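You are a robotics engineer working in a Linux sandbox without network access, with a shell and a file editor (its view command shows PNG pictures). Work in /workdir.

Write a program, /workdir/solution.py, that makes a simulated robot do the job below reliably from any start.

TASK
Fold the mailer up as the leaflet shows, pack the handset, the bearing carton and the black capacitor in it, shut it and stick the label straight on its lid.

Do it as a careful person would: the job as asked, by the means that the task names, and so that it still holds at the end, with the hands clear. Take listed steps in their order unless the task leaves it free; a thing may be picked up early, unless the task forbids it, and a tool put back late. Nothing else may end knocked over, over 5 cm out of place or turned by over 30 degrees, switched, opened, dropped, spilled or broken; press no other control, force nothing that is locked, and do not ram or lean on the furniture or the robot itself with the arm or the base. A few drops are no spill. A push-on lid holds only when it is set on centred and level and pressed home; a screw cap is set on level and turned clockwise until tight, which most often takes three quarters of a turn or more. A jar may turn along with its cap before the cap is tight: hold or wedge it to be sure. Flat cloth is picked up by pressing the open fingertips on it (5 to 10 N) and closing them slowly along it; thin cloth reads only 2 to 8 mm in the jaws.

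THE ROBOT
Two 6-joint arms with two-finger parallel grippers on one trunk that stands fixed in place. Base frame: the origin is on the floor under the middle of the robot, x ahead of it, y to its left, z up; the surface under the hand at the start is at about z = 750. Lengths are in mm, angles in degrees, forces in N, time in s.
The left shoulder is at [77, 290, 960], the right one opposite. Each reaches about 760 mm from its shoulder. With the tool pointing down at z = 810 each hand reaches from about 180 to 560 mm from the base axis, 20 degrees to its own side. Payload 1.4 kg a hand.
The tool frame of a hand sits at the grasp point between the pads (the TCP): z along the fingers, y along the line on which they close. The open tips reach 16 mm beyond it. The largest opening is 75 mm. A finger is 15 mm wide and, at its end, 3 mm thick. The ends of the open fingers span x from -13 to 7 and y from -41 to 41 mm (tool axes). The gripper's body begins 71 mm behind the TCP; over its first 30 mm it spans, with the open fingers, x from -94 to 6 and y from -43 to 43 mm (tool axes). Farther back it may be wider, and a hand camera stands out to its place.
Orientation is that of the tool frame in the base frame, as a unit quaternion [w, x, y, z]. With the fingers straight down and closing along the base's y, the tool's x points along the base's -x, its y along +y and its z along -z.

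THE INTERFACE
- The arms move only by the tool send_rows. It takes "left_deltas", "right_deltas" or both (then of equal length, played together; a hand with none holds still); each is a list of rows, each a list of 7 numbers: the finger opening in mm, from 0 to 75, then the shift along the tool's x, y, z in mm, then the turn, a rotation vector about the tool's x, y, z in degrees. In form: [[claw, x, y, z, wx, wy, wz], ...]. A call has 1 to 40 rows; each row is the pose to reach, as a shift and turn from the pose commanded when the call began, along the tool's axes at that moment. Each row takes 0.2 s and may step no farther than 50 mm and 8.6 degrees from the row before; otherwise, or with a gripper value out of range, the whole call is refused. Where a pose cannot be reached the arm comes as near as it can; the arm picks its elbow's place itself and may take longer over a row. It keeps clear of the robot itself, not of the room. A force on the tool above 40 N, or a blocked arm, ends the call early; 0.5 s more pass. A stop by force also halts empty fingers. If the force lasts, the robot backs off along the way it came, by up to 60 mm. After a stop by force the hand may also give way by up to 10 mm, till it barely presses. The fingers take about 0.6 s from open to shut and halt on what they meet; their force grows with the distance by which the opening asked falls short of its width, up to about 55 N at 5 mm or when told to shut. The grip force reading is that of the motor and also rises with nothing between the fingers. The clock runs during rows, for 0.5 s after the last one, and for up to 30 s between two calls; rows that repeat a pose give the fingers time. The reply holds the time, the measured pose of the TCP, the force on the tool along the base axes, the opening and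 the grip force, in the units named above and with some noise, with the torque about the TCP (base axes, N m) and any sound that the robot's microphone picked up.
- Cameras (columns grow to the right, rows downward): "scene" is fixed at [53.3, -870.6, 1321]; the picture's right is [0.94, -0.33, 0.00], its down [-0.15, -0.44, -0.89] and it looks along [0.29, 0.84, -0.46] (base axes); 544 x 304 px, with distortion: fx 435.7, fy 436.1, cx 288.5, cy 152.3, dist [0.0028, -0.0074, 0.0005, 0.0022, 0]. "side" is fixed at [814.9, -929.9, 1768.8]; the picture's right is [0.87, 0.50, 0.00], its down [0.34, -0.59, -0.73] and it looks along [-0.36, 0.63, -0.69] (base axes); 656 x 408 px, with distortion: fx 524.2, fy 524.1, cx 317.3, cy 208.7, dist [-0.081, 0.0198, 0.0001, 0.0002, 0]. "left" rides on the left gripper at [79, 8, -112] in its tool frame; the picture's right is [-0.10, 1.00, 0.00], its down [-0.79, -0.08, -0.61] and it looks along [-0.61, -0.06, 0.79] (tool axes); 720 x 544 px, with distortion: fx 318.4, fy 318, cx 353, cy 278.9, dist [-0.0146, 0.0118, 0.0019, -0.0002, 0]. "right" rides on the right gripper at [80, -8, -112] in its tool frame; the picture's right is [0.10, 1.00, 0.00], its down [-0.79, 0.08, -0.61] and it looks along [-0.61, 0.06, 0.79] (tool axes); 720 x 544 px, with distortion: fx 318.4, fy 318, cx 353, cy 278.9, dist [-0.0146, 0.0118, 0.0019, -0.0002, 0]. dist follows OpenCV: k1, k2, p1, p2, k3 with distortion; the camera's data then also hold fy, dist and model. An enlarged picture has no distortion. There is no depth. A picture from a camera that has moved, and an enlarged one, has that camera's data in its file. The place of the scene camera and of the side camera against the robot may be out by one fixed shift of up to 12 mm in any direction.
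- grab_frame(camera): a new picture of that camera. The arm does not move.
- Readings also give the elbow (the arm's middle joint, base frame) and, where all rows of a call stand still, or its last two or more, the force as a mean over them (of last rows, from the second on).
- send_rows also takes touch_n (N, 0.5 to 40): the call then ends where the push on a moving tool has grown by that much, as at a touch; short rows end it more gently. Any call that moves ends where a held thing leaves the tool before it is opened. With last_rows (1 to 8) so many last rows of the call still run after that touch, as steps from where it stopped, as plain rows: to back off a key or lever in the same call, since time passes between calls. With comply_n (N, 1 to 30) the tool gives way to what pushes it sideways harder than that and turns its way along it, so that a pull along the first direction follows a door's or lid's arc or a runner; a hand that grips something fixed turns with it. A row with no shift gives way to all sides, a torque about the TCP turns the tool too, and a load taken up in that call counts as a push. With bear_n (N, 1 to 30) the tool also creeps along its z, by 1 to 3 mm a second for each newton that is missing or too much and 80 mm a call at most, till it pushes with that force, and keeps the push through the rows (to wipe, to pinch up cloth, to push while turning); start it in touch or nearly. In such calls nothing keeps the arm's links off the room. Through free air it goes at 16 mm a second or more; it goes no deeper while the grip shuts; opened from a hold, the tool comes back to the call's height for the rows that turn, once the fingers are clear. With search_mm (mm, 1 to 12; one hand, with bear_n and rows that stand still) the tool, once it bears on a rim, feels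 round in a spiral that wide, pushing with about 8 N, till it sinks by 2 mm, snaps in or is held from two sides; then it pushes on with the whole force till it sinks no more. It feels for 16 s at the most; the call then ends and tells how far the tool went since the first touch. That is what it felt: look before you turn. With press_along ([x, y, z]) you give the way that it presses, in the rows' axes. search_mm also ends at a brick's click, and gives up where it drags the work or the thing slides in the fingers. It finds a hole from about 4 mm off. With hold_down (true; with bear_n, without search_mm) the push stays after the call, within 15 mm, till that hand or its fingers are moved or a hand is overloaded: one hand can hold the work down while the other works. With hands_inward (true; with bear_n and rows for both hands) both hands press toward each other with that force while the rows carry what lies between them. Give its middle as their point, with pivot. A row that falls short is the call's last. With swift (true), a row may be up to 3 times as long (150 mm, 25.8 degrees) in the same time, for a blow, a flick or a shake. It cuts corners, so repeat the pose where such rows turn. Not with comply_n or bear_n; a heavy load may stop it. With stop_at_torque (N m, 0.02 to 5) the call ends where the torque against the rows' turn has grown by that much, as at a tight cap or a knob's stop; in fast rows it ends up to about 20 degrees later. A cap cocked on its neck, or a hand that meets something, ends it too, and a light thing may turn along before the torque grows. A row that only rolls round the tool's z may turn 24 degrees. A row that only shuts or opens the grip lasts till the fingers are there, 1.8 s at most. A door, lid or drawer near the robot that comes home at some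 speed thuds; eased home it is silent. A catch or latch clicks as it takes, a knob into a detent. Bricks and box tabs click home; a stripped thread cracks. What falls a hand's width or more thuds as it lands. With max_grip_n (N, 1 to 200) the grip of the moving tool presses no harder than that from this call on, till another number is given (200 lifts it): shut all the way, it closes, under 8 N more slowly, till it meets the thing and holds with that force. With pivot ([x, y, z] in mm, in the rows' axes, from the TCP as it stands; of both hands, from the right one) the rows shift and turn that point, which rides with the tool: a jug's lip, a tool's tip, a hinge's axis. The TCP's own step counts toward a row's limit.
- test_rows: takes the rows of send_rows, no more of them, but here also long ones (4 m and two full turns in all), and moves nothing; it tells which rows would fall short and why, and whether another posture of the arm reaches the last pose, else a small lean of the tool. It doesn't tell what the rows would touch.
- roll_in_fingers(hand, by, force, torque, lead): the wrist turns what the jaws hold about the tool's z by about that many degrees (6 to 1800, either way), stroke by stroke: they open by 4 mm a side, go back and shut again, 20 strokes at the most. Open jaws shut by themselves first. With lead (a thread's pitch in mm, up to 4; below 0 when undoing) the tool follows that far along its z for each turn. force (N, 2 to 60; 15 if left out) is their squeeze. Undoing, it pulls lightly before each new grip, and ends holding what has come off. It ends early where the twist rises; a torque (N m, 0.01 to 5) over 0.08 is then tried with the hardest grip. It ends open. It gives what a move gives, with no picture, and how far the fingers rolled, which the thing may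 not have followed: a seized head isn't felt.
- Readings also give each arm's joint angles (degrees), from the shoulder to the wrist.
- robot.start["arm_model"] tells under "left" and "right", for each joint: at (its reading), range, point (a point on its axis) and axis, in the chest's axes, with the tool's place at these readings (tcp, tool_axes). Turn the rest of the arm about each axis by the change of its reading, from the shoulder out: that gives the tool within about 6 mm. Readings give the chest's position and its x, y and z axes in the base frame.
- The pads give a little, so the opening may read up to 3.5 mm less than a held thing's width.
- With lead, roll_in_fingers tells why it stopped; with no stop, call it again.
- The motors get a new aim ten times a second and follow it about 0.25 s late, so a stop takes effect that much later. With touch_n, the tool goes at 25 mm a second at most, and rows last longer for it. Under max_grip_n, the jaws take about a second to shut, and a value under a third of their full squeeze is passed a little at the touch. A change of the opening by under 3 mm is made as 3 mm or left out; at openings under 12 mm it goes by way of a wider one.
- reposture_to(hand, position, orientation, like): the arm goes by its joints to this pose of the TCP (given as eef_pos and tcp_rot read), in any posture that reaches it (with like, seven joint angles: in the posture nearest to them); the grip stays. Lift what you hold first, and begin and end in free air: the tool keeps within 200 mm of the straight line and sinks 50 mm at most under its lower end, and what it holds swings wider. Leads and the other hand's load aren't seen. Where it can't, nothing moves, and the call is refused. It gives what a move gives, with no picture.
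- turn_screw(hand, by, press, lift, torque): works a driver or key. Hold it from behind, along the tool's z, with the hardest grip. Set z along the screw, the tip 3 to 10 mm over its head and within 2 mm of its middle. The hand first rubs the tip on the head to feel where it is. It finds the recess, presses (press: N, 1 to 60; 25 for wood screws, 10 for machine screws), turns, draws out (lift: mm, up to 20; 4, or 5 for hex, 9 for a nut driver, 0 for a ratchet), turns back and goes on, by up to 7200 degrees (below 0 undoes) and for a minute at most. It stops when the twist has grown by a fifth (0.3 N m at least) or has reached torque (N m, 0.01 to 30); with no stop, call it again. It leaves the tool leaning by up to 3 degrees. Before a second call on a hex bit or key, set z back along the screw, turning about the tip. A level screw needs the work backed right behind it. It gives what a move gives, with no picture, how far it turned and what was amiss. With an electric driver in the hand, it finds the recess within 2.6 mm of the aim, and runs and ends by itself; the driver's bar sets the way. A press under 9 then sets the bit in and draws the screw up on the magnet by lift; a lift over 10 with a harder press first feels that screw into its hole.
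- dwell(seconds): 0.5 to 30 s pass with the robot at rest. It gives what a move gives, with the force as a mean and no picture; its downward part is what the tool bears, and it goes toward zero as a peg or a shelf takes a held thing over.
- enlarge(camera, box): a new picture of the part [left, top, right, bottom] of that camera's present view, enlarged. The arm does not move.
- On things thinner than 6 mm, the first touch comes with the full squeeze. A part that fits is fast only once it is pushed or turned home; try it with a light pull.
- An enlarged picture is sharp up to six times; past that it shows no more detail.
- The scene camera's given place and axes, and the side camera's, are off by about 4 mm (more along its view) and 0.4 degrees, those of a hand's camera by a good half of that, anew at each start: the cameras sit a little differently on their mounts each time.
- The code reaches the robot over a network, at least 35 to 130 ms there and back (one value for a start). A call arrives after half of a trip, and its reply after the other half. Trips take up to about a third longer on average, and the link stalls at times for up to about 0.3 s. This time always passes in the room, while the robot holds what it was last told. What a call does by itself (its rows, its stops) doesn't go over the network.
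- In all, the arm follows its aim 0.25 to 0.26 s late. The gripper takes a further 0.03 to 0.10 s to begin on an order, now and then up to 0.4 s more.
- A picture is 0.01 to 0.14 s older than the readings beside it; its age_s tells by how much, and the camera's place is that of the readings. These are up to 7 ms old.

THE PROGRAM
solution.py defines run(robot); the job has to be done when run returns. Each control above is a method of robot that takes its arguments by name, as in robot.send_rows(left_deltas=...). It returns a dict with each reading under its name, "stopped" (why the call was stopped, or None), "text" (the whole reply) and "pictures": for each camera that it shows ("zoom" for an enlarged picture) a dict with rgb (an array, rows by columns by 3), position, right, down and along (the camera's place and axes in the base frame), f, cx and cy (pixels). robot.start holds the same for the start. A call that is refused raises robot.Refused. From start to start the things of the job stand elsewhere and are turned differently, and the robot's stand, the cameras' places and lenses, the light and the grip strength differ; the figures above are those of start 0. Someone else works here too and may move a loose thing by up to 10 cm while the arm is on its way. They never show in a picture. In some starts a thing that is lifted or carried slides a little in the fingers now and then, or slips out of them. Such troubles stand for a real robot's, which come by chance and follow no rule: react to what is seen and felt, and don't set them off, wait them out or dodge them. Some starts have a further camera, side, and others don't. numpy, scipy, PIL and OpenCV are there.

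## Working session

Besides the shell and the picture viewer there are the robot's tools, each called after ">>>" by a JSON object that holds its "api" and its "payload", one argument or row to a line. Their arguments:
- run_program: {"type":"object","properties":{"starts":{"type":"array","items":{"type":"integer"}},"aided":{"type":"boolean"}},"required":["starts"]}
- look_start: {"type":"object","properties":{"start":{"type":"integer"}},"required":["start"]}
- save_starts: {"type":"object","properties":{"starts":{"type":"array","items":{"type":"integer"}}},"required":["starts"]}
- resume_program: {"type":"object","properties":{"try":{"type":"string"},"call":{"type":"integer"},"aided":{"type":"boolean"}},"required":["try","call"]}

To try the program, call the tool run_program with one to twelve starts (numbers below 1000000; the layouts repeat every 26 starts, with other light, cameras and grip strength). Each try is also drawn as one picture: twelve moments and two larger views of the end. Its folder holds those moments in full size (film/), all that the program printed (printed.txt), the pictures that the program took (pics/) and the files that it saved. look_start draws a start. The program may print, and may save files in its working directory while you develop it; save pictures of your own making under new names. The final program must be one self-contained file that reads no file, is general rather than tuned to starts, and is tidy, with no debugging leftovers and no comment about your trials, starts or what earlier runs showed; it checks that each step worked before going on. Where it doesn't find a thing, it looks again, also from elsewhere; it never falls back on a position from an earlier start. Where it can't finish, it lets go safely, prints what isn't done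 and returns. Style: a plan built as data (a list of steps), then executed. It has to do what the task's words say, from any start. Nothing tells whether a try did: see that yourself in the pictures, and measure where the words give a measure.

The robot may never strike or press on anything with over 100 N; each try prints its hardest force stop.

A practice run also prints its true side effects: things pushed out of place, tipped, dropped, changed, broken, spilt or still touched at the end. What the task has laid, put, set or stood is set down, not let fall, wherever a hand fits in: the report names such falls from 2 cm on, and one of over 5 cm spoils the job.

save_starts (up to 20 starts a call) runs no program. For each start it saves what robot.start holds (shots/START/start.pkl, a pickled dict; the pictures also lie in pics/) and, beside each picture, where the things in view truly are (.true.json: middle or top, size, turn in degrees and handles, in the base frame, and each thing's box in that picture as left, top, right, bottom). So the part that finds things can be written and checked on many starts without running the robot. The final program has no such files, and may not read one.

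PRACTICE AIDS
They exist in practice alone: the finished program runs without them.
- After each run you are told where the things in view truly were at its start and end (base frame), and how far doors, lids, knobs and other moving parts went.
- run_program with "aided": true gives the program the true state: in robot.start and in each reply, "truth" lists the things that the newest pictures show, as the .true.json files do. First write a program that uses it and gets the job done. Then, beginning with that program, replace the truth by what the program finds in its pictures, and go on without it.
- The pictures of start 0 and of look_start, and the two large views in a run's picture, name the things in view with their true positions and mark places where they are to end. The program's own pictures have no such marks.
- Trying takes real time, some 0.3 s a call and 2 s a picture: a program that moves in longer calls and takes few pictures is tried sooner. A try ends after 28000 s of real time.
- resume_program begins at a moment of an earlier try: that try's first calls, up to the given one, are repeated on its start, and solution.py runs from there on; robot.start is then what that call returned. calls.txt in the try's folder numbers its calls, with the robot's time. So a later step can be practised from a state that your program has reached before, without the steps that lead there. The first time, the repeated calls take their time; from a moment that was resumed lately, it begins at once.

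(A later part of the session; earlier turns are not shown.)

```bash
cd /workdir && cat sol/80_fold.py
```

```text
# ---------------------------------------------------------------------------- lifting the blank off the board

OVERHANG = 35
SEESAW_TILT = 17
FRONT_BENDS = (70, 64, 58, 52)
FIRST_BEND = 64
BACK_BENDS = (160, 156, 152)
UPRIGHT = 74        # from this angle on, the side walls will draw a wall or an ear upright
PIN_LEAVES = 125
WING_SPOT = (186, 120)


def overhang(cell, floor):
    """How far the front wall's right corner stands out over the board's edge."""
    return cell.edge - apply(floor, (-118, -83, 0))[0]


def tipping_yaws(cell):
    """Between these yaws the left hand reaches the wing and the right one keeps clear of the robot's stand."""
    return np.interp(cell.edge, (250, 350), (-19.5, -16)), np.interp(cell.edge, (200, 250), (-7.5, -3))


def ready_to_tip(cell, floor):
    least, most = tipping_yaws(cell)
    return abs(overhang(cell, floor) - OVERHANG) < 8 and least < yaw_of(floor) < most


@lru_cache(maxsize=None)
def blank_rim():
    """Points on the flat blank's outline that a fingertip can stand beside, and the outward directions."""
    points, outward = (np.vstack(part) for part in zip(*map(panel_edges, PANELS)))
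    covered = lambda spots: np.any([inside(panel[3], spots) for panel in PANELS.values()], axis=0)
    along = np.cross(UP, outward)
    rim = ~covered(points + 4 * outward)
    free = rim.copy()
    for sideways in (-14, 0, 14):
        free &= covered(points - 3 * outward + sideways * along)
        for out in (5, 18, 30):
            free &= ~covered(points + out * outward + sideways * along)
    return points[rim], points[free], outward[free]


def slide_room(cell, floor, pivot, angle):
    """How near the blank comes to anything else while it turns about a pivot."""
    things = [apply(T, block_cloud((-l / 2, l / 2), (-w / 2, w / 2), (0, 0), 15))
              for name, T in cell.items.items() for l, w, _ in [ITEMS[name][0]]]
    things = np.vstack(things + [apply(cell.label, block_cloud(*FEEDER[:2], (0, 0), 15))])[:, :2]
    rooms = []
    for part in np.linspace(0, angle, int(abs(angle) / 6) + 2)[1:]:
        moved = about(pivot, rz(part)) @ floor
        rim = apply(moved, blank_rim()[0][::2])[:, :2]
        rooms += [np.linalg.norm(rim[:, None] - things, axis=2).min(), cell.edge + BOARD_DEPTH + 25 - rim[:, 0].max(),
                  rim[:, 0].min() - cell.edge + 90]
    return min(rooms)


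def turns_that_ready(cell, floor):
    """Turns about a point of the blank that leave it ready to be tipped: (cost, pivot, angle)."""
    spots = [(0, 198), (0, 160), (0, 110), (0, 50), (0, -50), (0, -110), (0, -160), (0, -198), (-90, 105), (-90, 0),
             (87, 105), (87, 0), (87, -105), (185, 105), (185, 0), (185, -105)]
    turns = []
    for pivot in apply(floor, np.c_[spots, np.full(len(spots), CARD / 2)]):
        angles = np.arange(*np.add(tipping_yaws(cell), (2, -2)), 0.25) - yaw_of(floor)
        misses = np.array([abs(overhang(cell, about(pivot, rz(a)) @ floor) - OVERHANG) for a in angles])
        if misses.min() < 2 and pivot[0] > cell.edge + 25:
            angle = angles[misses.argmin()]
            room = slide_room(cell, floor, pivot, angle)
            end = about(pivot, rz(angle)) @ floor
            cost = max(0, 25 - room) ** 2 / 10 + 0.5 * abs(yaw_of(end) + 11) + 0.05 * abs(end[1, 3]) + 0.1 * abs(angle)
            turns.append((cost, pivot, angle))
    return sorted(turns, key=lambda turn_: turn_[0])


def turns_toward_ready(cell):
    """The turns to try next, best first; where one will not do, the first of two."""
    floor = cell.mailer.floor
    turns = turns_that_ready(cell, floor)
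    if turns and turns[0][0] < 25:
        return turns
    for spot, yaw in product(product((-30, 30, 87, 150), (-60, 0, 60)), (-35, -20, 0, 12)):
        pivot, angle = apply(floor, (*spot, CARD / 2)), yaw - yaw_of(floor)
        second = turns_that_ready(cell, about(pivot, rz(angle)) @ floor) if abs(angle) > 4 else []
        if second:
            cost = max(0, 25 - slide_room(cell, floor, pivot, angle)) ** 2 / 10 + 0.1 * abs(angle)
            turns.append((8 + cost + second[0][0], pivot, angle))
    return sorted(turns, key=lambda turn_: turn_[0])


def plan_turn(cell, pivot, angle):
    """Which hand pushes the blank's edge to turn it, its poses, and the ways that it pushes."""
    _, points, outward = blank_rim()
    points, outward = apply(cell.mailer.floor, points), outward @ cell.mailer.floor[:3, :3].T
    ways = np.sign(angle) * np.cross(UP, points - pivot)
    levers = np.linalg.norm(ways, axis=1)
    square = -(ways * outward).sum(1) / levers
    motions = [about(pivot, rz(a)) for a in np.linspace(0, angle, int(abs(angle) / 12) + 2)]
    for i in np.argsort(-square ** 4 * np.minimum(levers, 300))[:40:3]:
        spots = [apply(motion, (*points[i, :2], BOARD_Z)) for motion in motions]
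        pushes = [-motion[:3, :3] @ outward[i] for motion in motions]
        if square[i] < 0.8 or min(spot[0] for spot in spots) < cell.edge + 20:
            continue
        hand = 'left' if np.mean(spots, axis=0)[1] > pivot[1] else 'right'

        def place(rotation, k):
            j = max(0, k - 2)
            T = standing(spots[j], rotation)
            T = pose(-pushes[j] * (((apply(T, FINGER_ENDS) - spots[j]) @ pushes[j]).max() + 9 * (k < 2))) @ T
            return raised(T, 25 * (k == 0)) if abs(rotation[:, 2] @ pushes[j]) < 0.4 else None

        rotations = leaning(cell, (0, 15, 30))
        scenes = [cell.obstacles(hand, without=('other hand',))] * (len(spots) + 2)
        try:
            poses = cell.choose(hand, rotations, place, scenes, change=swivel_costs(rotations),
                                penalties=np.array([10 * (1 + R[2, 2]) for R in rotations]))
        except Trouble:
            continue
        pin = pin_pose(cell, OTHER[hand], [pivot], toward=(0, -SIGN[hand], 3), without=('other hand',), beside=swept_by(cell, hand, poses))
        return hand, poses[1:], pushes, pin
    raise Trouble('no edge of the blank can be pushed')


def look_at_flat_blank(cell, hand, doubt=(15, 15, 0.3, 0.2, 0.2, 5)):
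    cell.travel(hand, cell.vantage(hand, cell.mailer.point('floor', 0, 40 * SIGN[hand]), 300))
    cell.look([hand], floor_doubt=doubt)


def slide_to_edge(cell):
    """Turn the blank about a fingertip until its right front corner stands out over the board's edge."""
    for _ in range(6):
        if ready_to_tip(cell, cell.mailer.floor):
            return
        for _, pivot, angle in turns_toward_ready(cell)[:12]:
            try:
                hand, poses, pushes, pin = plan_turn(cell, pivot, angle)
                break
            except Trouble:
                continue
        else:
            break
        park(cell, hand)
        come_down(cell, OTHER[hand], pin, 7)
        come_down(cell, hand, poses[0], 4)
        force = 3.0
        cell.glide(hand, poses[1:], force * np.array(pushes) - 4 * UP, 50)
        for _ in range(2):
            force = float(np.clip(force + 0.8 * cell.push_force(hand, pushes[-1]), 1, 10))
            cell.glide(hand, poses[-1:], force * pushes[-1] - 4 * UP, 50)
        lift_off(cell, hand)
        lift_off(cell, OTHER[hand])
        cell.mailer = cell.mailer.moved(about(pivot, rz(angle)))
        park(cell, OTHER[hand])
        look_at_flat_blank(cell, hand)
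    raise Trouble('the blank cannot be slid to the edge of the board')


def tipped(cell, tilt):
    return cell.mailer.moved(about((cell.edge, 0, BOARD_Z), ry(-tilt)))


def tip_blank(cell):
    """Press the overhanging corner down, so that the lid rises off the board."""
    spot = (-108, -72, CARD / 2)
    flat, high = cell.mailer, tipped(cell, SEESAW_TILT)
    T = pin_pose(cell, 'right', [flat.point('front', *spot)], [high], leans=(0, 12, 24, 34), without=('other hand',))
    park(cell, 'right')
    cell.travel('left', cell.vantage('left', high.point('lid', 130, 60), 280, heading=-70, lean=40, mailer=tipped(cell, 30),
                                     beside=swept_by(cell, 'right', [T, raised(T, 25)])))
    come_down(cell, 'right', T, 1)
    lowered = pose(high.point('front', *spot) - flat.point('front', *spot)) @ T
    push_through(cell, 'right', [lowered], [-4 * UP], speed=20)
    cell.mailer = high
    cell.look(['left'], floor_doubt=(8, 8, 10, 2, 7, 3))


def drawn_in(cell):
    return pose((max(0, 250 - cell.edge), 0, 0))


def laid_flat(cell):
    """The tipped blank with its floor back on the board, clear of the robot's stand."""
    normal = cell.mailer.floor[:3, 2]
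    back = about((cell.edge, cell.mailer.floor[1, 3], BOARD_Z), turn(np.degrees(np.cross(normal, UP))))
    return cell.mailer.moved(drawn_in(cell) @ back).level()


def hinged(flat, angle):
    """The blank swung up about its front crease."""
    return Mailer(flat.floor @ about(PANELS['front'][1], ry(-angle)), flat.angles | {'front': angle})


def take_wing(cell):
    """Take the raised blank by its left wing, with a grip that can swing it far up."""
    flat = laid_flat(cell)
    plan = lambda bend: pinch_poses(cell, 'left', 'left wing', WING_SPOT, [cell.mailer, hinged(flat, 28), hinged(flat, bend)],
                                    range(-100, -39, 3), [27], [-1], 75, ('other hand',))
    pinch(cell, 'left', first_way(plan, FRONT_BENDS)[1], 75)
    cell.mailer = cell.mailer.folded({'left wing': 27})
    lift_off(cell, 'right')


def bend_front_wall(cell):
    """Hold the front wall down and swing the rest up, so that the wall will stand off the board."""
    flat, follow = laid_flat(cell), holding(cell, 'left', 'left wing')
    cell.mailer = hinged(flat, 16)
    cell.glide('left', [follow(cell.mailer)])

    def plan(bend):
        states = [hinged(flat, angle) for angle in np.linspace(16, bend, 5)]
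        poses = [follow(state) for state in states]
        if joint_margin(cell.arms['left'].readings_for(poses[-1])) < 2:
            raise Trouble('the left hand cannot swing the blank up')
        spots = [flat.point('front', -70, y, CARD / 2) for y in (45, 25)]
        return states, poses, pin_pose(cell, 'right', spots, states, beside=swept_by(cell, 'left', poses))

    states, poses, pin = first_way(plan, FRONT_BENDS)
    come_down(cell, 'right', pin, PIN_FORCE + 2)
    cell.glide('left', poses[1:], [2.7 * state.floor[:3, 2] for state in states[1:]], wait=3)
    cell.glide('left', poses[:1:-1], ZERO, 90)
    lift_off(cell, 'right')
    cell.glide('left', poses[1:2])
    cell.mailer = states[1].folded({'front': sprung_back(states[-1].angles['front']) - 2})


def carry(cell, hand, panel, wish, suits, lift=35):
    """Carry the mailer by a held panel to the free place that is nearest to a wish (x, y, yaw) and suits."""
    arm, start, follow = cell.arms[hand], cell.mailer, holding(cell, hand, panel)
    here = place_of(start)
    moved = lambda place: start.moved(lying(*place) @ inv(lying(*here)))
    things = cKDTree(cell.obstacles(hand, without=('other hand', *PANELS)))
    cloud = apply(inv(lying(*here)), thinned(np.vstack([start.cloud(), Mailer(lying(*here), start.angles).cloud()]), 10))
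    room = lambda floor: things.query(apply(floor, cloud), distance_upper_bound=30)[0].min()
    least = min(12, room(lying(*here)) - 2)
    places = [here] + [place for place in product(wish[0] + np.arange(-45, 46, 15), wish[1] + np.arange(-120, 121, 15),
                                                  wish[2] + np.arange(-12, 13, 6)) if place[0] > cell.edge + 75]
    costs = [off_place(place, wish) + 3 * max(0, 30 - room(lying(*place))) + 15 * (place != here) for place in places]
    for _, place in sorted(zip(costs, places))[:60]:
        floors = [raised(blend(lying(*here), lying(*place), t), lift) for t in np.linspace(0, 1, 6)] + [lying(*place)]
        poses = [follow(start.moved(floor @ inv(lying(*here)))) for floor in floors] if place != here else []
        if all(joint_margin(arm.readings_for(T)) > 4 and room(floor) > least for T, floor in zip(poses, floors)) and suits(place):
            if poses:
                cell.glide(hand, poses, ZERO, 80)
            cell.mailer = moved(place)
            return
    raise Trouble('there is no good place for the mailer')


def back_swing(cell, mailer, start, end, opening=0):
    """The states in which the back wall is folded over, and the poses of the hand that holds the wing."""
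    states = stages(mailer.folded({'back': start}), 'back', PIN_LEAVES, 16)
    states += stages(states[-1], 'back', end, 10)[1:]
    return states, pinch_poses(cell, 'left', 'left wing', WING_SPOT, states, range(-135, -94, 5), range(-30, 41, 5),
                               [-1], opening, ('other hand',))


def work_place(cell):
    """Where both hands have room to work on the blank: x, y and yaw."""
    return 425, max(np.clip(cell.end - 380, -50, 0), cell.label[1, 3] + 310), 0


def place_off_feeder(cell):
    """Far enough from the label's feeder for the right hand to get under the right flap."""
    return 425, max(work_place(cell)[1], cell.label[1, 3] + 390), 0


def packing_place(cell):
    return 425, min(work_place(cell)[1], 0), 0


def off_place(place, wish):
    return abs(np.subtract(place, wish)) @ (1, 0.5, 2)


def place_of(mailer):
    return *mailer.floor[:2, 3], mailer.yaw()


def carry_blank(cell):
    suits = lambda place: possible(back_swing, cell, Mailer(lying(*place), cell.mailer.angles), FIRST_BEND, BACK_BENDS[1])
    watch(cell, 'right')
    carry(cell, 'left', 'left wing', work_place(cell), suits)
    watch(cell, 'right')
    cell.look(['right'], {'front': 5, 'back': 3, 'lid': 3}, (8, 8, 8, 3, 3, 3))


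def floor_points(cell, *spots):
    return [cell.mailer.point('floor', x, y, CARD / 2) for x, y in spots]


def pin_under_lid(cell):
    states = stages(cell.mailer.folded({'back': 70}), 'back', PIN_LEAVES, 10)
    points = floor_points(cell, (5, -50), (0, -68), (-10, -60), (-20, -60))
    return pin_pose(cell, 'right', points, states, (35, 43, 51), (-0.5, -1, 1))


def swing_wing(cell):
    follow, states = holding(cell, 'left', 'left wing'), stages(cell.mailer, 'back', FIRST_BEND, 12)[1:]
    cell.glide('left', [follow(state) for state in states], [3.4 * state.poses['lid'][:3, 2] for state in states])
    cell.mailer = states[-1]


def bend_back_wall(cell):
    """Press the floor down and swing the wing up as far as this grip allows."""
    high, follow = cell.mailer, holding(cell, 'left', 'left wing')
    front = high.point('floor', -56, 0)
    flat = Mailer(lying(*front[:2], high.yaw()) @ pose((56, 0, 0)), high.angles)
    lowering = [Mailer(blend(high.floor, flat.floor, t), flat.angles | {'back': 32 * t}) for t in (0.33, 0.67, 1)]
    cell.mailer = lowering[-1]
    T = pin_under_lid(cell)
    cell.mailer = high
    presses = [pose(apply(state.floor @ inv(flat.floor), apply(T, TIP)) - apply(T, TIP)) @ T for state in (high, *lowering)]
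    cell.travel('right', raised(presses[0], 25), 0)
    cell.glide('right', presses[:1])
    cell.drive({'right': cell.path_through('right', presses[1:], -8 * UP),
                'left': cell.path_through('left', [follow(state) for state in lowering])}, 40)
    cell.glide('right', [T], -PIN_FORCE * UP)
    cell.mailer = lowering[-1]
    swing_wing(cell)
    snap(cell, 'swung', ('side',)); tipinfo(cell, 'left'); tipinfo(cell, 'right')


def retake_wing(cell):
    """Take the wing again if it was lost while the lid was still low."""
    if not cell.pinches('left') and cell.mailer.angles['back'] < 50:
        states = stages(cell.mailer, 'back', FIRST_BEND, 22)
        bend = cell.mailer.angles['left wing'] + 12
        grip = pinch_poses(cell, 'left', 'left wing', WING_SPOT, states, range(-120, -39, 4), [bend], [-1], 50, ('other hand',))[1]
        come_down(cell, 'right', pin_under_lid(cell), PIN_FORCE)
        pinch(cell, 'left', grip, 50)
        cell.mailer = cell.mailer.folded({'left wing': bend})
        swing_wing(cell)


def raise_back_wall(cell):
    """Shift the grip and fold the lid far over the floor; the finger that holds the floor leaves on the way."""
    if cell.pinches('left'):
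        states, poses = first_way(lambda end: back_swing(cell, cell.mailer, FIRST_BEND, end), BACK_BENDS)
        cell.grip('left', 14)
        cell.glide('left', poses[:1], 3 * states[0].poses['lid'][:3, 2])
    else:
        states, (_, _, *poses) = first_way(lambda end: back_swing(cell, cell.mailer, cell.mailer.angles['back'], end, 50), BACK_BENDS)
        come_down(cell, 'right', pin_under_lid(cell), PIN_FORCE)
        pinch(cell, 'left', poses[0], 50)
    squeeze(cell, 'left', PINCH_FORCE + 10)
    snap(cell, 'regrasped', ('side',)); tipinfo(cell, 'left'); tipinfo(cell, 'right')
    pinned = sum(state.angles['back'] <= PIN_LEAVES for state in states)
    forces = [3.8 * state.poses['lid'][:3, 2] - 2 * UP for state in states]
    cell.glide('left', poses[1:pinned], forces[1:pinned])
    cell.mailer = states[pinned - 1]
    snap(cell, 'pin leaves', ('side',)); tipinfo(cell, 'left'); tipinfo(cell, 'right')
    T = cell.arms['right'].target()
    cell.glide('right', [T, backed(raised(T, 8), 110)], ZERO, 90)
    cell.mailer = states[-1]
    watch(cell, 'right')
    snap(cell, 'unpinned')
    cell.glide('left', poses[pinned:], -5 * UP, wait=1)
    snap(cell, 'over', ('scene', 'side', 'right')); tipinfo(cell, 'left')
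    cell.wait(4)
    rest = sum(state.angles['back'] < 86 for state in states)
    cell.glide('left', poses[rest:][::-1], ZERO)
    cell.mailer = states[rest].folded({'left wing': 0})
    let_go(cell, 'left')
    cell.mailer = cell.mailer.folded({'back': 88})
    watch(cell, 'left')
    cell.look(HANDS, {'back': 10, 'lid': 6, 'left wing': 12})


def raise_front_wall(cell):
    """Hold the blank down and push the wall over in line with that finger, so that the blank does not turn."""
    states = stages(cell.mailer, 'front', overfold(87))
    T = pin_pose(cell, 'left', floor_points(cell, (26, 93), (22, 93)), states, (34, 42, 51), (0.2, 1, 0))
    come_down(cell, 'left', T, PIN_FORCE + 2)
    fold_over(cell, 'right', 'front', [(-107, 62), (-98, 62)], 87, UPRIGHT, {'back': 3, 'left front ear': 10, 'right front ear': 10})
    lift_off(cell, 'left')
    watch(cell, 'left')
    cell.look(HANDS, {'front': 3, 'back': 3, 'left front ear': 5, 'right front ear': 5})


def hold_box(cell, hand):
    """Pinch the front wall on the hand's own side and press the box onto the board."""
    if cell.pinches(hand):
        return
    s = SIGN[hand]
    states = [cell.mailer, tilted(cell.mailer, OTHER[hand], CURL[0][0])]
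    plan = lambda lean: pinch_poses(cell, hand, 'front', (-102, 41 * s), states, [-s * lean], [89], opening=30)
    grip = first_way(plan, (45, 38, 30))[1]
    pinch(cell, hand, grip)
    cell.glide(hand, [grip], -PIN_FORCE * UP)
    cell.mailer = cell.mailer.folded({'front': 89})
    cell.look(HANDS, {'front': 3}, HELD_DOWN)


def release_box(cell, hand):
    if cell.pinches(hand):
        cell.glide(hand, [cell.arms[hand].target()], ZERO)
        let_go(cell, hand)
    watch(cell, hand)
    cell.look(HANDS, {'front': 3, 'back': 3, 'lid': 3})


def shift_box(cell, hand, place):
    """Draw the held box to a place, unless it is about there."""
    wish = place(cell)
    if off_place(place_of(cell.mailer), wish) > 20 or place_of(cell.mailer)[1] < wish[1] - 12:
        park(cell, OTHER[hand])
        cell.glide(hand, [cell.arms[hand].target()], ZERO)
        carry(cell, hand, 'front', wish, lambda found: found[1] > wish[1] - 12, 4)
        cell.glide(hand, [cell.arms[hand].target()], -PIN_FORCE * UP)
        watch(cell, OTHER[hand])
        cell.look(HANDS, {'front': 3, 'back': 3, 'lid': 3})


def fold_back_ear(cell, side):
    """Push low, lest the wall tips the ear into the flap, and rub downward at the end, lest the wall falls back."""
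    s, box = SIDES[side], cell.mailer
    rotations = [aim(box.yaw() - s * heading, lean, s * spin)
                 for heading, lean, spin in product(range(0, 106, 15), (25, 35, 45, 55, 62), range(45, 136, 15))]
    lid = box.folded({'back': box.angles['back'] + 4}).cloud(set(PANELS) - {'lid', 'tuck', f'{side} wing'})
    fold_over(cell, side, f'{side} back ear', [(x, 116 * s) for x in (77, 77, 68)], 92, UPRIGHT, {'back': 10, 'front': 2},
              rotations=rotations, beside=lid)


def fold_front_ear(cell, side):
    fold_over(cell, side, f'{side} front ear', [(-73, 120 * SIDES[side])], 88, UPRIGHT, {'back': 3, 'front': 2})


def square_back_wall(cell, side):
    """A folded wall gives easily backward; push it upright again by the lid's wing."""
    if cell.mailer.angles['back'] > 84:
        return
    wing = f'{side} wing'
    states = stages(cell.mailer, 'back', 95, 10)
    forces = [1.2 * state.poses[wing][:3, 2] for state in states]
    poses = sweep_poses(cell, side, wing, (180, 100 * SIDES[side]), states, forces, leaning(cell, (45, 57, 70)))
    cell.travel(side, poses[0], 0)
    cell.glide(side, poses[1:3])
    cell.glide(side, poses[3:], forces[1:], 40, wait=0.6)
    cell.mailer = states[-1]
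    snap(cell, 'squared'); tipinfo(cell, side)
    cell.glide(side, poses[-2::-1], ZERO)
    cell.mailer = cell.mailer.folded({'back': 88})
    watch(cell, side)
    cell.look(HANDS, {'back': 10, 'lid': 5, wing: 14}, HELD_DOWN)


# How high the holder lifts a side flap's end, and the angles of its outer and inner wall.
CURL = ((57, 0, 0), (36, 9, 7), (16, 18, 13), (0, 28, 20), (0, 45, 28), (0, 62, 34), (0, 78, 38), (0, 90, 42))
# The inner wall's angle, the opening of the jaws and how far they lean in over the box.
ROLL = ((42, 52, 14), (70, 54, 14), (92, 54, 14), (112, 48, 12), (135, 38, 7), (157, 22, 0))
ROLL_AGAIN = ((100, 54, -4), (118, 46, 0), *ROLL[-2:])
FLAP_END = 212


def tilted(mailer, side, lift):
    """The box with the end of one side flap lifted; it rests on the other side's wall, or on its flap's end."""
    s, rest = SIDES[side], 87 if mailer.angles[f'{OTHER[side]} outer'] > 45 else FLAP_END
    return Mailer(mailer.floor @ about((0, -rest * s, 0), rx(s * np.degrees(lift / (rest + FLAP_END)))), mailer.angles)


def curled(mailer, side, outer, inner):
    return mailer.folded({f'{side} outer': outer, f'{side} top': inner / 2, f'{side} inner': inner / 2})


def curl_of(mailer, side):
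    return mailer.angles[f'{side} outer'], mailer.angles[f'{side} top'] + mailer.angles[f'{side} inner']


def rolled_in(cell, side):
    return np.greater(curl_of(cell.mailer, side), (83, 164)).all()


def curl_forces(states, side):
    return np.array([state.poses[f'{side} inner'][:3, 2] * (1 + state.angles[f'{side} inner'] / 14) for state in states])


def roll_poses(cell, side, steps):
    """How the jaws straddle a raised wall while one finger rolls its inner wall over; the last pose squeezes it."""
    s, box = SIDES[side], cell.mailer
    states = [curled(box, side, 90, inner) for inner, _, _ in steps] + [curled(box, side, 90, 180)]
    handled = tuple(f'{side} {part}' for part in ('outer', 'top', 'inner', 'front ear', 'back ear'))

    def place(lean, k):
        R = box.floor[:3, :3] @ rx(-s * steps[k][2] if k < len(steps) else 0) @ aim(0, lean, 0)
        if k == len(steps):
            return standing(box.point('floor', 0, 83.5 * s, 22), R)
        touch = standing(states[k].point(f'{side} inner', 0, 191 * s, -CARD / 2), R, -states[k].poses[f'{side} inner'][:3, 2])
        return touch @ pose((0, s * steps[k][1] / 2, 0))

    return states, cell.choose(side, range(8, 37, 4), place, [cell.obstacles(side, state, handled) for state in states],
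                               [opening for _, opening, _ in steps] + [10], forces=[ZERO] * len(steps) + [-20 * UP])


def seat_tabs(cell, hand, T):
    """Squeeze the rolled wall shut and slide the fingers down it till both tabs click into the floor."""
    wanted = cell.clicks + 2
    for force in (7, 10, 7, 12):
        cell.arms[hand].opening = 0
        insist(cell, hand, T, ZERO, 20, wait=1.2, max_grip_n=15)
        T = T @ pose((0, -cell.miss(hand) @ T[:3, 1], 0))
        snap(cell, 'squeezed', (OTHER[hand],)); tipinfo(cell, hand)
        insist(cell, hand, raised(T, -14), -1.8 * force * UP, 15, wait=0.6, max_grip_n=force)
        snap(cell, 'slid', (OTHER[hand],)); tipinfo(cell, hand)
        cell.glide(hand, [cell.arms[hand].tool()], ZERO)
        if cell.clicks >= wanted:
            return
        cell.grip(hand, 16)
        cell.glide(hand, [raised(T, 4)])
    raise Trouble('the tabs do not click into the floor')


def lift_flap(cell, side, follow):
    """Tilt the held box till its flap is seen high enough for a fingertip to get under it; gives the lift that took."""
    holder, box, lift = OTHER[side], cell.mailer, CURL[0][0]
    cell.mailer = tilted(box, side, lift)
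    cell.glide(holder, [follow(box)], ZERO)
    for _ in range(4):
        cell.glide(holder, [follow(tilted(box, side, lift))], ZERO)
        cell.settle(holder)
        cell.look(HANDS, {'front': 3, f'{side} outer': 2, f'{holder} outer': 2}, (3, 3, 4, 4, 4, 2))
        lack = BOARD_Z + CURL[0][0] - cell.mailer.point(f'{side} inner', 0, FLAP_END * SIDES[side])[2]
        report(cell, 'tilt %.1f lack %.1f' % (lift, lack))
        if lack < 6:
            return lift
        lift += min(25, lack)
    raise Trouble(f'the {side} flap does not come off the board')


def curl_flap(cell, side, follow, ending):
    """Get a fingertip under a side flap, tilting the box while the flap lies low, and push the flap upright."""
    holder, box, (outer, inner) = OTHER[side], cell.mailer, curl_of(cell.mailer, side)
    steps = CURL if outer < 18 else [(0, min(outer, 70), inner)] + [step for step in CURL if step[1] > min(outer, 70) + 6]
    states = [tilted(curled(box, side, *angles), side, lift) for lift, *angles in steps]
    lowered, forces = sum(lift > 0 for lift, _, _ in steps), curl_forces(states, side)
    scale = lift_flap(cell, side, follow) / CURL[0][0] if lowered else 0
    poses = sweep_poses(cell, side, f'{side} inner', (0, 191 * SIDES[side]), states, forces, ending=ending[:3, :3])
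    cell.travel(side, poses[0], 0)
    cell.glide(side, poses[1:3])
    if lowered:
        lowering = [follow(tilted(box, side, scale * lift)) for lift, _, _ in CURL[1:lowered + 1]]
        cell.drive({side: cell.path_through(side, poses[3:lowered + 3], forces[1:lowered + 1]),
                    holder: cell.path_through(holder, lowering)}, 40)
        cell.glide(holder, [follow(box)], -PIN_FORCE * UP)
    cell.glide(side, poses[lowered + 3:], forces[lowered + 1:])
    cell.arms[side].opening = 13


def raise_sprung_wall(cell, side, straddle):
    """Straddle a rolled wall that has sprung open, as it lies, and swing it upright."""
    point, axis = cell.mailer.hinge(f'{side} outer')
    poses = [about(point, turn(axis * (angle - 90))) @ straddle for angle in spaced(curl_of(cell.mailer, side)[0] - 6, 90, 12)]
    cell.travel(side, backed(poses[0], 50), ROLL_AGAIN[0][1])
    cell.glide(side, poses[:1])
    cell.glide(side, poses[1:], -2 * SIDES[side] * cell.mailer.floor[:3, 1], 40)


def roll_side(cell, side):
    """Raise the side wall, roll its inner wall in over the ears and squeeze it home."""
    holder, box = OTHER[side], cell.mailer
    follow, steps = holding(cell, holder, 'front', True), ROLL if curl_of(box, side)[1] < 60 else ROLL_AGAIN
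    rolled, rolls = roll_poses(cell, side, steps)
    if steps is ROLL:
        curl_flap(cell, side, follow, rolls[0])
    else:
        raise_sprung_wall(cell, side, rolls[0])
    drift = pose((cell.arms[holder].tip() - apply(follow(box), TIP)) * (1, 1, 0))
    forces = curl_forces(rolled, side) - 2.5 * SIDES[side] * box.floor[:3, 1]
    for k, (inner, opening, _) in enumerate(steps):
        cell.mailer = rolled[k].moved(drift)
        snap(cell, 'rolling', ()) if k == 0 else 0; tipinfo(cell, side)
        insist(cell, side, drift @ rolls[k], forces[k] if inner < 120 else -3 * UP, 40, opening=opening)
    cell.glide(holder, [cell.arms[holder].tool()], -2 * UP)
    cell.mailer = rolled[-1].moved(drift)
    seat_tabs(cell, side, drift @ rolls[-1])
    let_go(cell, side, 30, 75)
    watch(cell, side)
    cell.look(HANDS, {f'{side} outer': 3, f'{side} inner': 8, 'back': 2, 'lid': 3}, HELD_DOWN)
```

```bash
cd /workdir && cat sol/90_plan.py sol/50_cell.py
```

```text
# ---------------------------------------------------------------------------- the plan

Stage = namedtuple('Stage', 'job done creases steps')      # creases: those that a mishap in this stage may leave anywhere


def bent(*limits):
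    """The check that creases, each followed by its least angle, are folded."""
    return lambda cell: all(cell.mailer.angles[crease] > least for crease, least in zip(limits[::2], limits[1::2]))


def side_stage(side, place):
    holder = OTHER[side]
    parts = [f'{side} {part}' for part in ('outer', 'top', 'inner', 'back ear', 'front ear')]
    return Stage(f'fold the {side} ears in and roll the {side} wall over them', lambda cell: rolled_in(cell, side), ['back', *parts],
                 [(hold_box, holder), (shift_box, holder, place), (square_back_wall, side), (fold_back_ear, side),
                  (fold_front_ear, side), (square_back_wall, side), (roll_side, side)])


def packing_stage(name):
    return Stage(f'pack the {name}', lambda cell: packed(cell, name) and not still_to_slide(cell, name), [],
                 [(park, 'right'), (put_in, name), (slide_over, name)])


PLAN = [
    Stage('find the mailer, the items and the label', lambda cell: cell.label is not None, None,
          [(find_mailer,), (calibrate_arms,), (survey,)]),
    Stage('clear the space', lambda cell: not in_the_way(cell), [], [(clear_space,)]),
    Stage('lift the lid off the board', bent('back', 15), ['front', 'back', 'left wing'],
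          [(slide_to_edge,), (clear_space,), (tip_blank,), (take_wing,), (bend_front_wall,), (carry_blank,), (bend_back_wall,)]),
    Stage('fold the back wall up', bent('back', UPRIGHT), ['back', 'lid', 'left wing'], [(retake_wing,), (raise_back_wall,)]),
    Stage('fold the front wall up', bent('front', UPRIGHT), ['front'], [(raise_front_wall,)]),
    side_stage('left', work_place),
    Stage('let the box go', lambda cell: not cell.pinches('right'), [], [(release_box, 'right')]),
    side_stage('right', place_off_feeder),
    Stage('draw the box to where it is packed', lambda cell: off_place(place_of(cell.mailer), packing_place(cell)) < 60, [],
          [(hold_box, 'left'), (shift_box, 'left', packing_place), (release_box, 'left')]),
    *map(packing_stage, PLACES),
    Stage('fold the tuck and the right wing in', bent('tuck', FLAPS['tuck'][2], 'right wing', FLAPS['right wing'][2]),
          ['lid', 'tuck', 'right wing'],
          [(look_at_box,), (hold_lid, 'left', 'left wing'), (fold_flap, 'right', 'tuck'), (fold_flap, 'right', 'right wing'),
           (release_lid, 'left')]),
    Stage('fold the left wing in', bent('left wing', FLAPS['left wing'][2]), ['lid', 'tuck', 'left wing'],
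          [(hold_lid, 'right', 'tuck'), (fold_flap, 'left', 'left wing'), (release_lid, 'right')]),
    Stage('shut the lid', bent('lid', SHUT - 4), ['lid', 'tuck'], [(shut_lid,), (press_lid,)]),
    Stage('peel the label off its feeder', lambda cell: cell.label_grip is not None, [], [(peel_label,)]),
    Stage('stick the label on the lid', lambda cell: cell.labelled, [], [(lay_label,), (stick_label,), (smooth_label,)]),
    Stage('leave the lid shut', bent('lid', SHUT - 4), ['lid'], [(shut_lid,), (press_lid,)]),
]


# ---------------------------------------------------------------------------- carrying it out

ATTEMPTS = 5


def free_hand(cell, hand):
    """Stop pressing, let go and draw back."""
    arm = cell.arms[hand]
    insist(cell, hand, arm.tool(), ZERO, 60)
    if arm.tip()[2] < BOARD_Z + 15:
        with suppress(Trouble):
            insist(cell, hand, raised(arm.target(), 9), ZERO, 40)
    if arm.tip()[2] < BOARD_Z + 100 or cell.touches(hand, 40):
        cell.grip(hand, min(75, arm.width + 14))
        for distance in (70, 35):
            with suppress(Trouble):
                return insist(cell, hand, backed(arm.target(), distance), ZERO, 60)


def recover(cell, creases):
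    """After a mishap: free the hands, the working one first, but for one that holds the label; see how the mailer lies now."""
    hands = [hand for hand in (cell.working, OTHER[cell.working]) if hand == 'left' or cell.label_grip is None]
    for hand in hands:
        free_hand(cell, hand)
    if creases is None:
        return
    cell.mailer = cell.mailer.level()
    for height in (30, 110):
        with suppress(Trouble):
            for hand in hands:
                watch(cell, hand, height)
            cell.look(hands, dict.fromkeys(creases, 22), (30, 30, 0.3, 0.2, 0.2, 12))
            return cell.look(hands, dict.fromkeys(creases, 5))
    raise Trouble('the mailer is not to be seen')


def perform(cell, action, *arguments):
    action(cell, *arguments)


def carry_out(cell, stage):
    """Take a stage's steps and check its result; after a mishap, look again and try anew."""
    for _ in range(ATTEMPTS):
        try:
            for step in stage.steps:
                perform(cell, *step)
            if stage.done(cell):
                return True
            raise Trouble('the result is not as it should be')
        except (Trouble, cell.robot.Refused) as trouble:
            print(f'Trying to {stage.job}: {trouble}')
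        with suppress(Trouble, cell.robot.Refused):
            recover(cell, stage.creases)
            if stage.done(cell):
                return True
    return False


def run(robot):
    cell = Cell(robot)
    for number, stage in enumerate(PLAN):
        if not carry_out(cell, stage):
            print('Not done: ' + '; '.join(later.job for later in PLAN[number:]) + '.')
            break
    else:
        print('The mailer is folded, packed, shut and labelled.')
    for hand, action in product(HANDS, (free_hand, park)):
        with suppress(Trouble, robot.Refused):
            action(cell, hand)
# ---------------------------------------------------------------------------- moving and looking

SHELF = block_cloud((120, 172), (-430, 430), (812, 858), 16)
MAST = np.array([30.0, 0.0])
SIGHT = unit((-0.35, 0, 0.94))      # the hand camera's clear line of sight, in the tool frame
FLAT_ON_BOARD = (8, 8, 0.3, 0.2, 0.2, 3)
HELD_DOWN = (4, 4, 0.5, 0.5, 0.5, 2.5)
RANDOM = np.random.default_rng(0)
HELD_UP = 18                        # fingertips that fall so far short have met something unforeseen


class Cell:
    """The robot, and what it knows of the things before it."""

    def __init__(self, robot):
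        self.robot = robot
        self.arms = {hand: Arm(hand) for hand in HANDS}
        self.mailer = None
        self.items = {}
        self.label = None
        self.label_grip = None          # how the right hand holds the label, while it does
        self.labelled = False
        self.edge = None
        self.end = 400.0                # the board reaches at least this far to the left
        self.unseen = block_cloud((200, 700), (-600, 500), (LABEL_Z, LABEL_Z), 25)
        self.fixed = {name: picture for name, picture in robot.start['pictures'].items() if name not in HANDS}
        self.corrections = {}
        self.clicks = 0
        self.working = 'left'           # the hand that moved last
        self.note(robot.start)
        for hand, arm in self.arms.items():
            arm.command, arm.goal = read_pose(robot.start, hand), arm.joints
            arm.mount = inv(arm.command) @ camera_pose(robot.start['pictures'][hand])

    def note(self, reply):
        self.clicks += str(reply.get('heard')).count('click')
        for hand, arm in self.arms.items():
            if hand + '_eef_pos' in reply:
                arm.joints = inverse(hand, read_pose(reply, hand))
                arm.width = reply[hand + '_gripper_width']
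                arm.force = np.array(reply[hand + '_ft_force'])
        return reply

    # -- room

    def obstacles(self, hand, mailer=None, without=()):
        """Points on everything that this hand must keep clear of."""
        clouds = [(mailer or self.mailer).cloud(without), self.unseen]
        if 'other hand' not in without:
            clouds.append(self.arms[OTHER[hand]].cloud())
        for name, T in self.items.items():
            if name not in without:
                length, width, height = ITEMS[name][0]
                clouds.append(apply(T, block_cloud((-length / 2, length / 2), (-width / 2, width / 2), (0, height), 9)))
        if self.label is not None:
            clouds.append(apply(self.label, block_cloud(*FEEDER, 12)))
            if 'label' not in without:
                clouds.append(apply(self.label, block_cloud((-50, 50), (-50, 50), (0, 0), 10)))
        return np.vstack(clouds)

    def room(self, hand, q, points, opening=None, touching=False):
        """How far a hand is from the points, the board, the walls and the robot's stand, up to 30 mm.

        A hand that is to touch something is granted the more, the nearer to its fingertips.
        """
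        arm = self.arms[hand]
        frames, shape = arm.frames(q), arm.shape(opening)
        reach = (arm.opening if opening is None else opening) / 2

        def grant(local):
            away = np.linalg.norm(np.c_[local[:, 0] - TIP[0], abs(local[:, 1]) - reach, local[:, 2] - TIP[2]], axis=1)
            return (14 - 0.3 * away).clip(0, None) if touching else 0

        vertices = apply(frames[-1], shape.vertices)
        spheres = link_spheres(frames)
        heights = vertices[:, 2] - BOARD_Z
        rooms = [shape.clearance(frames[-1], points, grant), link_clearance(spheres, points),
                 (heights + grant(shape.vertices) * (heights > -0.5) - 14 * touching * (heights <= -0.5)).min(),
                 self.end + WALL_GAP - max(vertices[:, 1].max(), spheres[:, 1].max() + 40)]
        if vertices[:, 0].min() < 215:
            rooms += [shape.clearance(frames[-1], SHELF), shape.clearance(forward(hand, q), SHELF),
                      np.linalg.norm(vertices[:, :2] - MAST, axis=1).min() - 70,
                      np.linalg.norm(spheres[:, :2] - MAST, axis=1).min() - 110]
        if self.edge is not None:
            rooms.append((self.edge + BOARD_DEPTH + 0.4 * (vertices[:, 2] - BOARD_Z) - vertices[:, 0]).min())
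        return min(rooms)

    def cost(self, hand, T, points, opening, force, other):
        """What speaks against a working pose: little room, little reach, and a command near the other arm's."""
        arm = self.arms[hand]
        q = arm.readings_for(T)
        margin = joint_margin(q)
        room = self.room(hand, q, points, opening, touching=True) if margin > 3 else -np.inf
        if room < -3:
            return np.inf
        sent = link_frames(hand, q + arm.lead_for(T, force) if force.any() else q)
        between = min(arm.shape(opening).clearance(sent[-1], other), link_clearance(link_spheres(sent), other))
        lacks = np.clip([16 - room, 5 - room, 14 - margin, 26 - between], 0, None)
        return lacks ** 2 @ (1 / 6, 3, 1 / 10, 1 / 16) + SIGN[hand] * T[1, 2]

    def refusal(self, hand, poses, forces):
        """The number of the first of these poses that the robot would not go to, or None."""
        arm = self.arms[hand]
        try:
            way = np.array([arm.goal, *self.route(hand, arm.readings_for(poses[0]), self.arms[OTHER[hand]].cloud(), tries=120)])
        except Trouble:
            return 0
        path = [*np.array([np.interp(np.linspace(0, len(way) - 1, 21), range(len(way)), joint) for joint in way.T]).T[1:],
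                *(arm.readings_for(T) + arm.lead_for(T, force) for T, force in zip(poses, forces))]
        rows = np.array([arm.row_to(forward(hand, within_range(q)), 0) for q in path])
        for before, vector in zip(rows[:, 4:], rows[1:, 4:]):
            if before @ vector < -90 ** 2:
                vector -= 360 * unit(vector)
        short = re.search(r'row (\d+): the arm would meet', self.robot.test_rows(**{hand + '_deltas': rows.tolist()})['text'])
        return short and max(0, int(short[1]) - 21)

    def choose(self, hand, options, place, scenes, opening=0, change=None, penalties=0.0, forces=None, steady=2):
        """The tool poses, one for each scene of obstacles, that leave most room and reach.

        place(option, k) gives an option's pose in scene k, or None. The same option serves throughout,
        unless change gives the costs of going from one to another after the steady first ones. With the
        forces that the fingertips will push with, the robot is asked whether it can do so beside the other arm.
        """
        costs = np.array(np.broadcast_to(penalties, (len(scenes), len(options))), float)
        other = NOTHING if forces is None else self.arms[OTHER[hand]].sent_cloud()
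        pushes = np.broadcast_to(ZERO if forces is None else forces, (len(scenes), 3))
        poses = {}
        for _ in range(25):
            total, choices = np.zeros(len(options)), []
            for k, (points, jaws) in enumerate(zip(scenes, np.broadcast_to(opening, len(scenes)))):
                if change is None or k < steady:
                    choices.append(range(len(options)))
                else:
                    ways = total[:, None] + change
                    choices.append(ways.argmin(0))
                    total = ways.min(0)
                for i in np.flatnonzero(np.isfinite(total + costs[k])):
                    if (k, i) not in poses:
                        T = poses[k, i] = place(options[i], k)
                        costs[k, i] += np.inf if T is None else self.cost(hand, T, points, jaws, pushes[k], other)
                total += costs[k]
            if not np.isfinite(total.min()):
                break
            picks = [total.argmin()]
            for choice in choices[:0:-1]:
                picks.insert(0, choice[picks[0]])
            chosen = [poses[pick] for pick in enumerate(picks)]
            refused = None if forces is None else self.refusal(hand, chosen, pushes)
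            if refused is None:
                return chosen
            for (k, i), T in poses.items():
                if k == refused and T is not None and np.linalg.norm(apply(T, WRIST) - apply(chosen[k], WRIST)) < 30:
                    costs[k, i] = np.inf
        raise Trouble(f'the {hand} hand has no room for its work')

    def route(self, hand, goal, points, wanted=12, tries=700):
        """A path of joint readings from where the arm was sent last to a goal, round the obstacles.

        From the little room that there may be at either end, it must widen at a rate.
        """
        arm = self.arms[hand]
        start = arm.goal
        room = lambda q: self.room(hand, q, points)
        ends = [(apply(arm.tool(q), TIP), min(wanted, room(q) - 1)) for q in (start, goal)]

        def free(a, b, rate):
            count = int(max(abs(b - a) * (1, 1, 0.8, 0.6, 0.4, 0.25)) / 1.2) + 1
            for k in sorted(range(1, count + 1), key=lambda k: -(k & -k)):
                q = a + (b - a) * k / count
                tip = apply(arm.tool(q), TIP)
                if room(q) < min([wanted] + [least + rate * np.linalg.norm(tip - end) for end, least in ends]):
                    return False
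            return True

        if free(start, goal, 0.1):
            return [goal]
        trees = [[[start]], [[goal]]]
        for attempt in range(tries):
            grown, facing = trees[attempt % 2], trees[1 - attempt % 2]
            branch = grown[RANDOM.integers(len(grown)) if attempt > 20 else 0]
            rate, spread, stride = max(0.025, 15 / (150 + attempt)), min(4 + attempt / 10, 12), RANDOM.uniform(0.2, 1)
            T = arm.tool(branch[-1])
            outward = unit(UP - T[:3, 2] + (0, 0.4 * SIGN[hand], 0))
            shift = stride * (outward * RANDOM.uniform(20, 150) + RANDOM.normal(0, 4 * spread, 3))
            q = arm.readings_for(pose(shift) @ T @ pose(rotation=turn(stride * RANDOM.normal(0, spread, 3))))
            if joint_margin(q) > 3 and free(branch[-1], q, rate):
                grown.append(branch + [q])
                for far in sorted(facing, key=lambda path: len(path) * 20 + abs(path[-1] - q).sum())[:3]:
                    if free(q, far[-1], rate):
                        path = grown[-1] + far[::-1]
                        return (path[::-1] if attempt % 2 else path)[1:]
        raise Trouble(f'the {hand} hand finds no way to {np.round(arm.tool(goal)[:3, 3])}')

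    # -- motion

    def commands_for(self, hand, path, speed):
        """The poses to command along a path of (joint readings, lead), and the time at each."""
        arm = self.arms[hand]
        poses = [arm.command]
        for point in path:
            length, angle = gap(forward(hand, arm.goal), forward(hand, point[0]))
            for q, lead in np.linspace((arm.goal, arm.lead), point, int(max(length / 12, angle / 3)) + 2)[1:]:
                arm.heading = np.where(abs(q - arm.goal) > 0.05, np.sign(q - arm.goal), arm.heading)
                arm.goal, arm.lead = q, lead
                poses.append(forward(hand, within_range(q + lead + 0.7 * FRICTION * arm.heading)))
        gaps = np.array([gap(a, b) for a, b in zip(poses, poses[1:])])
        return poses, np.r_[0, np.cumsum(np.maximum(gaps[:, 0] / speed, gaps[:, 1] / min(speed / 2, 40)) + 1e-6)]

    def drive(self, paths, speed=60, wait=0, opening=None, **options):
        """Send hands together along paths of joint readings, at a speed in mm/s; the jaws go evenly to an opening."""
        self.working = next(iter(paths))
        before = {hand: (arm.lead, arm.opening) for hand, arm in self.arms.items()}
        commands = {hand: self.commands_for(hand, path, speed) for hand, path in paths.items()}
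        strides = np.ones(int(np.ceil(max(clock[-1] for _, clock in commands.values()) / 0.2)) + (speed > 80))
        strides[[0, -1]] = 0.5 if speed > 80 else 1
        progress = np.r_[np.cumsum(strides) / strides.sum(), np.ones(round(wait / 0.2))]
        rows, jaws, count = {}, {}, len(progress)
        for hand, (poses, clock) in commands.items():
            places = np.interp(progress * clock[-1], clock, np.arange(len(poses)))
            rows[hand] = [blend(poses[k], poses[k + 1], p - k) for p in places for k in [min(int(p), len(poses) - 2)]]
            arm = self.arms[hand]
            jaws[hand] = np.interp(progress, (0, 1), (arm.opening, arm.opening if opening is None else opening))
            arm.opening = jaws[hand][-1]
        first = 0
        while first < count:
            last = min([count, first + 40] + [k for hand, poses in rows.items() for k in range(first, count)
                                              if gap(self.arms[hand].command, poses[k])[1] > 165])
            deltas = {hand + '_deltas': list(map(self.arms[hand].row_to, poses[first:last], jaws[hand][first:last]))
                      for hand, poses in rows.items()}
            verdict = self.robot.test_rows(**deltas)['text']
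            if 'every row' not in verdict:
                for hand in rows:
                    arm = self.arms[hand]
                    arm.lead, arm.opening = before[hand]
                    arm.goal = inverse(hand, arm.command) - arm.lead
                raise OutOfReach(verdict[:300])
            reply = self.note(self.robot.send_rows(**deltas, **options))
            for hand, poses in rows.items():
                self.arms[hand].command = poses[last - 1]
                self.arms[hand].adrift |= f'{hand} hand out of reach' in reply['text']
            first = last
            if reply['stopped']:
                for hand, arm in self.arms.items():
                    arm.command, arm.goal, arm.lead = read_pose(reply, hand), arm.joints, np.zeros(6)
                raise (Slip if 'held thing' in reply['stopped'] else Trouble)(reply['stopped'])
        return reply

    def path_through(self, hand, poses, forces=None):
        """Straight lines through true poses; the command leads by what makes the fingertips push with the forces."""
        arm = self.arms[hand]
        path, last, lead = [], arm.target(), arm.lead
        for k, T in enumerate(poses):
            before = lead
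            if forces is not None:
                lead = arm.lead_for(T, np.broadcast_to(forces, (len(poses), 3))[k])
            length, angle = gap(last, T)
            shares = np.linspace(0, 1, int(max(length / 15, angle / 5)) + 2)[1:]
            path += [(arm.readings_for(blend(last, T, share)), before + share * (lead - before)) for share in shares]
            last = T
        return path

    def glide(self, hand, poses, forces=None, speed=60, wait=0, **options):
        """Go in straight lines; where the robot will not lead the hand as far as the forces ask, push less."""
        for share in (1, 0.8, 0.6) if np.any(forces) else ():
            with suppress(OutOfReach):
                return self.drive({hand: self.path_through(hand, poses, share * np.array(forces))}, speed, wait, **options)
        least = None if forces is None else 0.4 * np.array(forces)
        return self.drive({hand: self.path_through(hand, poses, least)}, speed, wait, **options)

    def wait(self, seconds):
        self.note(self.robot.dwell(seconds=seconds))

    def miss(self, hand):
        """From where the fingertips are to where they were sent."""
        arm = self.arms[hand]
        return apply(arm.target(), TIP) - arm.tip()

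    def settle(self, hand, within=1.0, tries=2):
        """Command beyond the goal by what the soft joints fall short."""
        arm = self.arms[hand]
        for _ in range(tries):
            miss = np.linalg.norm(self.miss(hand))
            if miss < within:
                break
            if miss > HELD_UP:
                raise Trouble(f'the {hand} hand is held up by something')
            self.drive({hand: [(arm.goal, arm.lead + arm.goal - arm.joints)]})

    def push_force(self, hand, direction):
        """The force along a direction that it takes to make up what the fingertips fall short."""
        torques = joint_torques(hand, self.arms[hand].goal, direction)
        return self.miss(hand) @ direction / (1000 * (torques ** 2 / STIFFNESS).sum())

    def grip(self, hand, opening, force=200, wait=0.6):
        arm = self.arms[hand]
        arm.opening = opening
        self.drive({hand: [(arm.goal, arm.lead)]}, wait=wait, max_grip_n=force)
        return arm.width

    def travel(self, hand, T, opening=None, speed=200, without=()):
        """Go through free air to a pose; the fingers take their opening on the way."""
        arm = self.arms[hand]
        final = arm.opening if opening is None else opening
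        widest = max(arm.opening, final)
        for wanted in (12, 20, 28):
            try:
                arm.opening = widest
                path = self.route(hand, arm.readings_for(T), self.obstacles(hand, without=without), wanted)
                arm.opening = final
                self.drive({hand: [(q, np.zeros(6)) for q in path]}, speed)
                break
            except OutOfReach:
                if wanted == 28:
                    raise
        if arm.adrift:
            arm.command, arm.adrift = forward(hand, arm.joints + FRICTION * arm.heading), False
            self.drive({hand: [(arm.goal, arm.lead)]})

    def touches(self, hand, within=14):
        tip = apply(self.arms[hand].target(), TIP)
        return np.linalg.norm(self.mailer.cloud() - tip, axis=1).min() < within

    def pinches(self, hand):
        return self.arms[hand].opening == 0 and self.arms[hand].width > 0.6

    def approach(self, hand, T, opening=None, **options):
        """Go up to the mailer and, unless the other hand holds it, make sure that it is still there."""
        self.travel(hand, T, opening, **options)
        if not self.touches(OTHER[hand]):
            believed = self.mailer
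            self.look([hand], floor_doubt=(10, 10, 0.3, 0.2, 0.2, 4))
            if np.greater(gap(believed.floor, self.mailer.floor), (9, 5)).any():
                raise Trouble('the mailer has moved')
            self.mailer = believed

    # -- sight

    def view(self, camera, focus=None):
        """A new picture with the arms left out of it; a fixed camera is enlarged on some points, or on the mailer."""
        if camera in HANDS:
            picture = self.note(self.robot.grab_frame(camera=camera))['pictures'][camera]
            strain = abs(self.arms[camera].lead).max()      # a hand that presses is bent more than its readings tell
            view = View(picture, self.arms[camera].camera(), (1 + 0.4 * strain, 0.2 + 0.1 * strain))
        else:
            whole = View(self.fixed[camera])
            pixels = whole.project(self.mailer.cloud() if focus is None else focus)
            half = whole.size * min(0.5, ((np.ptp(pixels, axis=0) / 2 + 22) / whole.size).max())
            middle = ((pixels.min(0) + pixels.max(0)) / 2).clip(half, whole.size - half)
            box = [float(v) for v in (*(middle - half), *(middle + half))]
            picture = self.note(self.robot.enlarge(camera=camera, box=box))['pictures']['zoom']
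            view = View(picture, self.corrections.get(camera, np.eye(4)) @ camera_pose(picture), (1.0, 0.08))
        for hand, arm in self.arms.items():
            frames = arm.frames(arm.joints)
            view.hide([apply(frames[-1], part) for part in arm.shape(arm.width).parts])
            if hand != camera:
                joints = [F[:3, 3] for F in frames[:5]] + [link_spheres(frames)[0]]
                ball = corners((-36, 36), (-36, 36), (-36, 36))
                view.hide([np.vstack([ball + a, ball + b]) for a, b in zip(joints[1:], joints[2:])])
        return view

    def vantage(self, hand, target, distance=260, heading=None, lean=20, mailer=None, beside=NOTHING):
        """The nearest pose from which a hand's camera looks at a target, leaning about so."""
        arm = self.arms[hand]
        points = np.vstack([self.obstacles(hand, mailer), beside])
        wish = aim(-40 * SIGN[hand] if heading is None else heading, lean, 0)[:, 2]
        options = []
        for h, l, s in product(range(-180, 180, 30), (0, 15, 30, 45, 60), range(-180, 180, 30)):
            R = aim(h, l, s)
            off = np.degrees(np.arccos(min(1, R @ SIGHT @ wish)))
            if off < 35 and (l or not h):
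                for far in (distance, distance + 50):
                    q = arm.readings_for(at(target - far * R @ SIGHT, R, arm.mount[:3, 3]))
                    options.append((2 * off + 0.4 * (far - distance) + 0.5 * abs(q - arm.goal).max(), q))
        for _, q in sorted(options, key=lambda option: option[0]):
            if joint_margin(q) > 4 and self.room(hand, q, points) > 22:
                return arm.tool(q)
        raise Trouble(f'the {hand} hand cannot look at {np.round(target)}')

    def look(self, cameras, angle_doubt=None, floor_doubt=FLAT_ON_BOARD):
        """Measure the mailer anew; angle_doubt names the creases that may have moved."""
        views = [self.view(camera) for camera in (*cameras, *self.corrections)]
        believed = self.mailer.level() if floor_doubt[2] <= 1 else self.mailer
        mailer, share = track_mailer(views, believed, floor_doubt, angle_doubt or {})
        if share < 0.35:
            raise Trouble('the mailer is not where it should be')
        self.mailer = mailer
```

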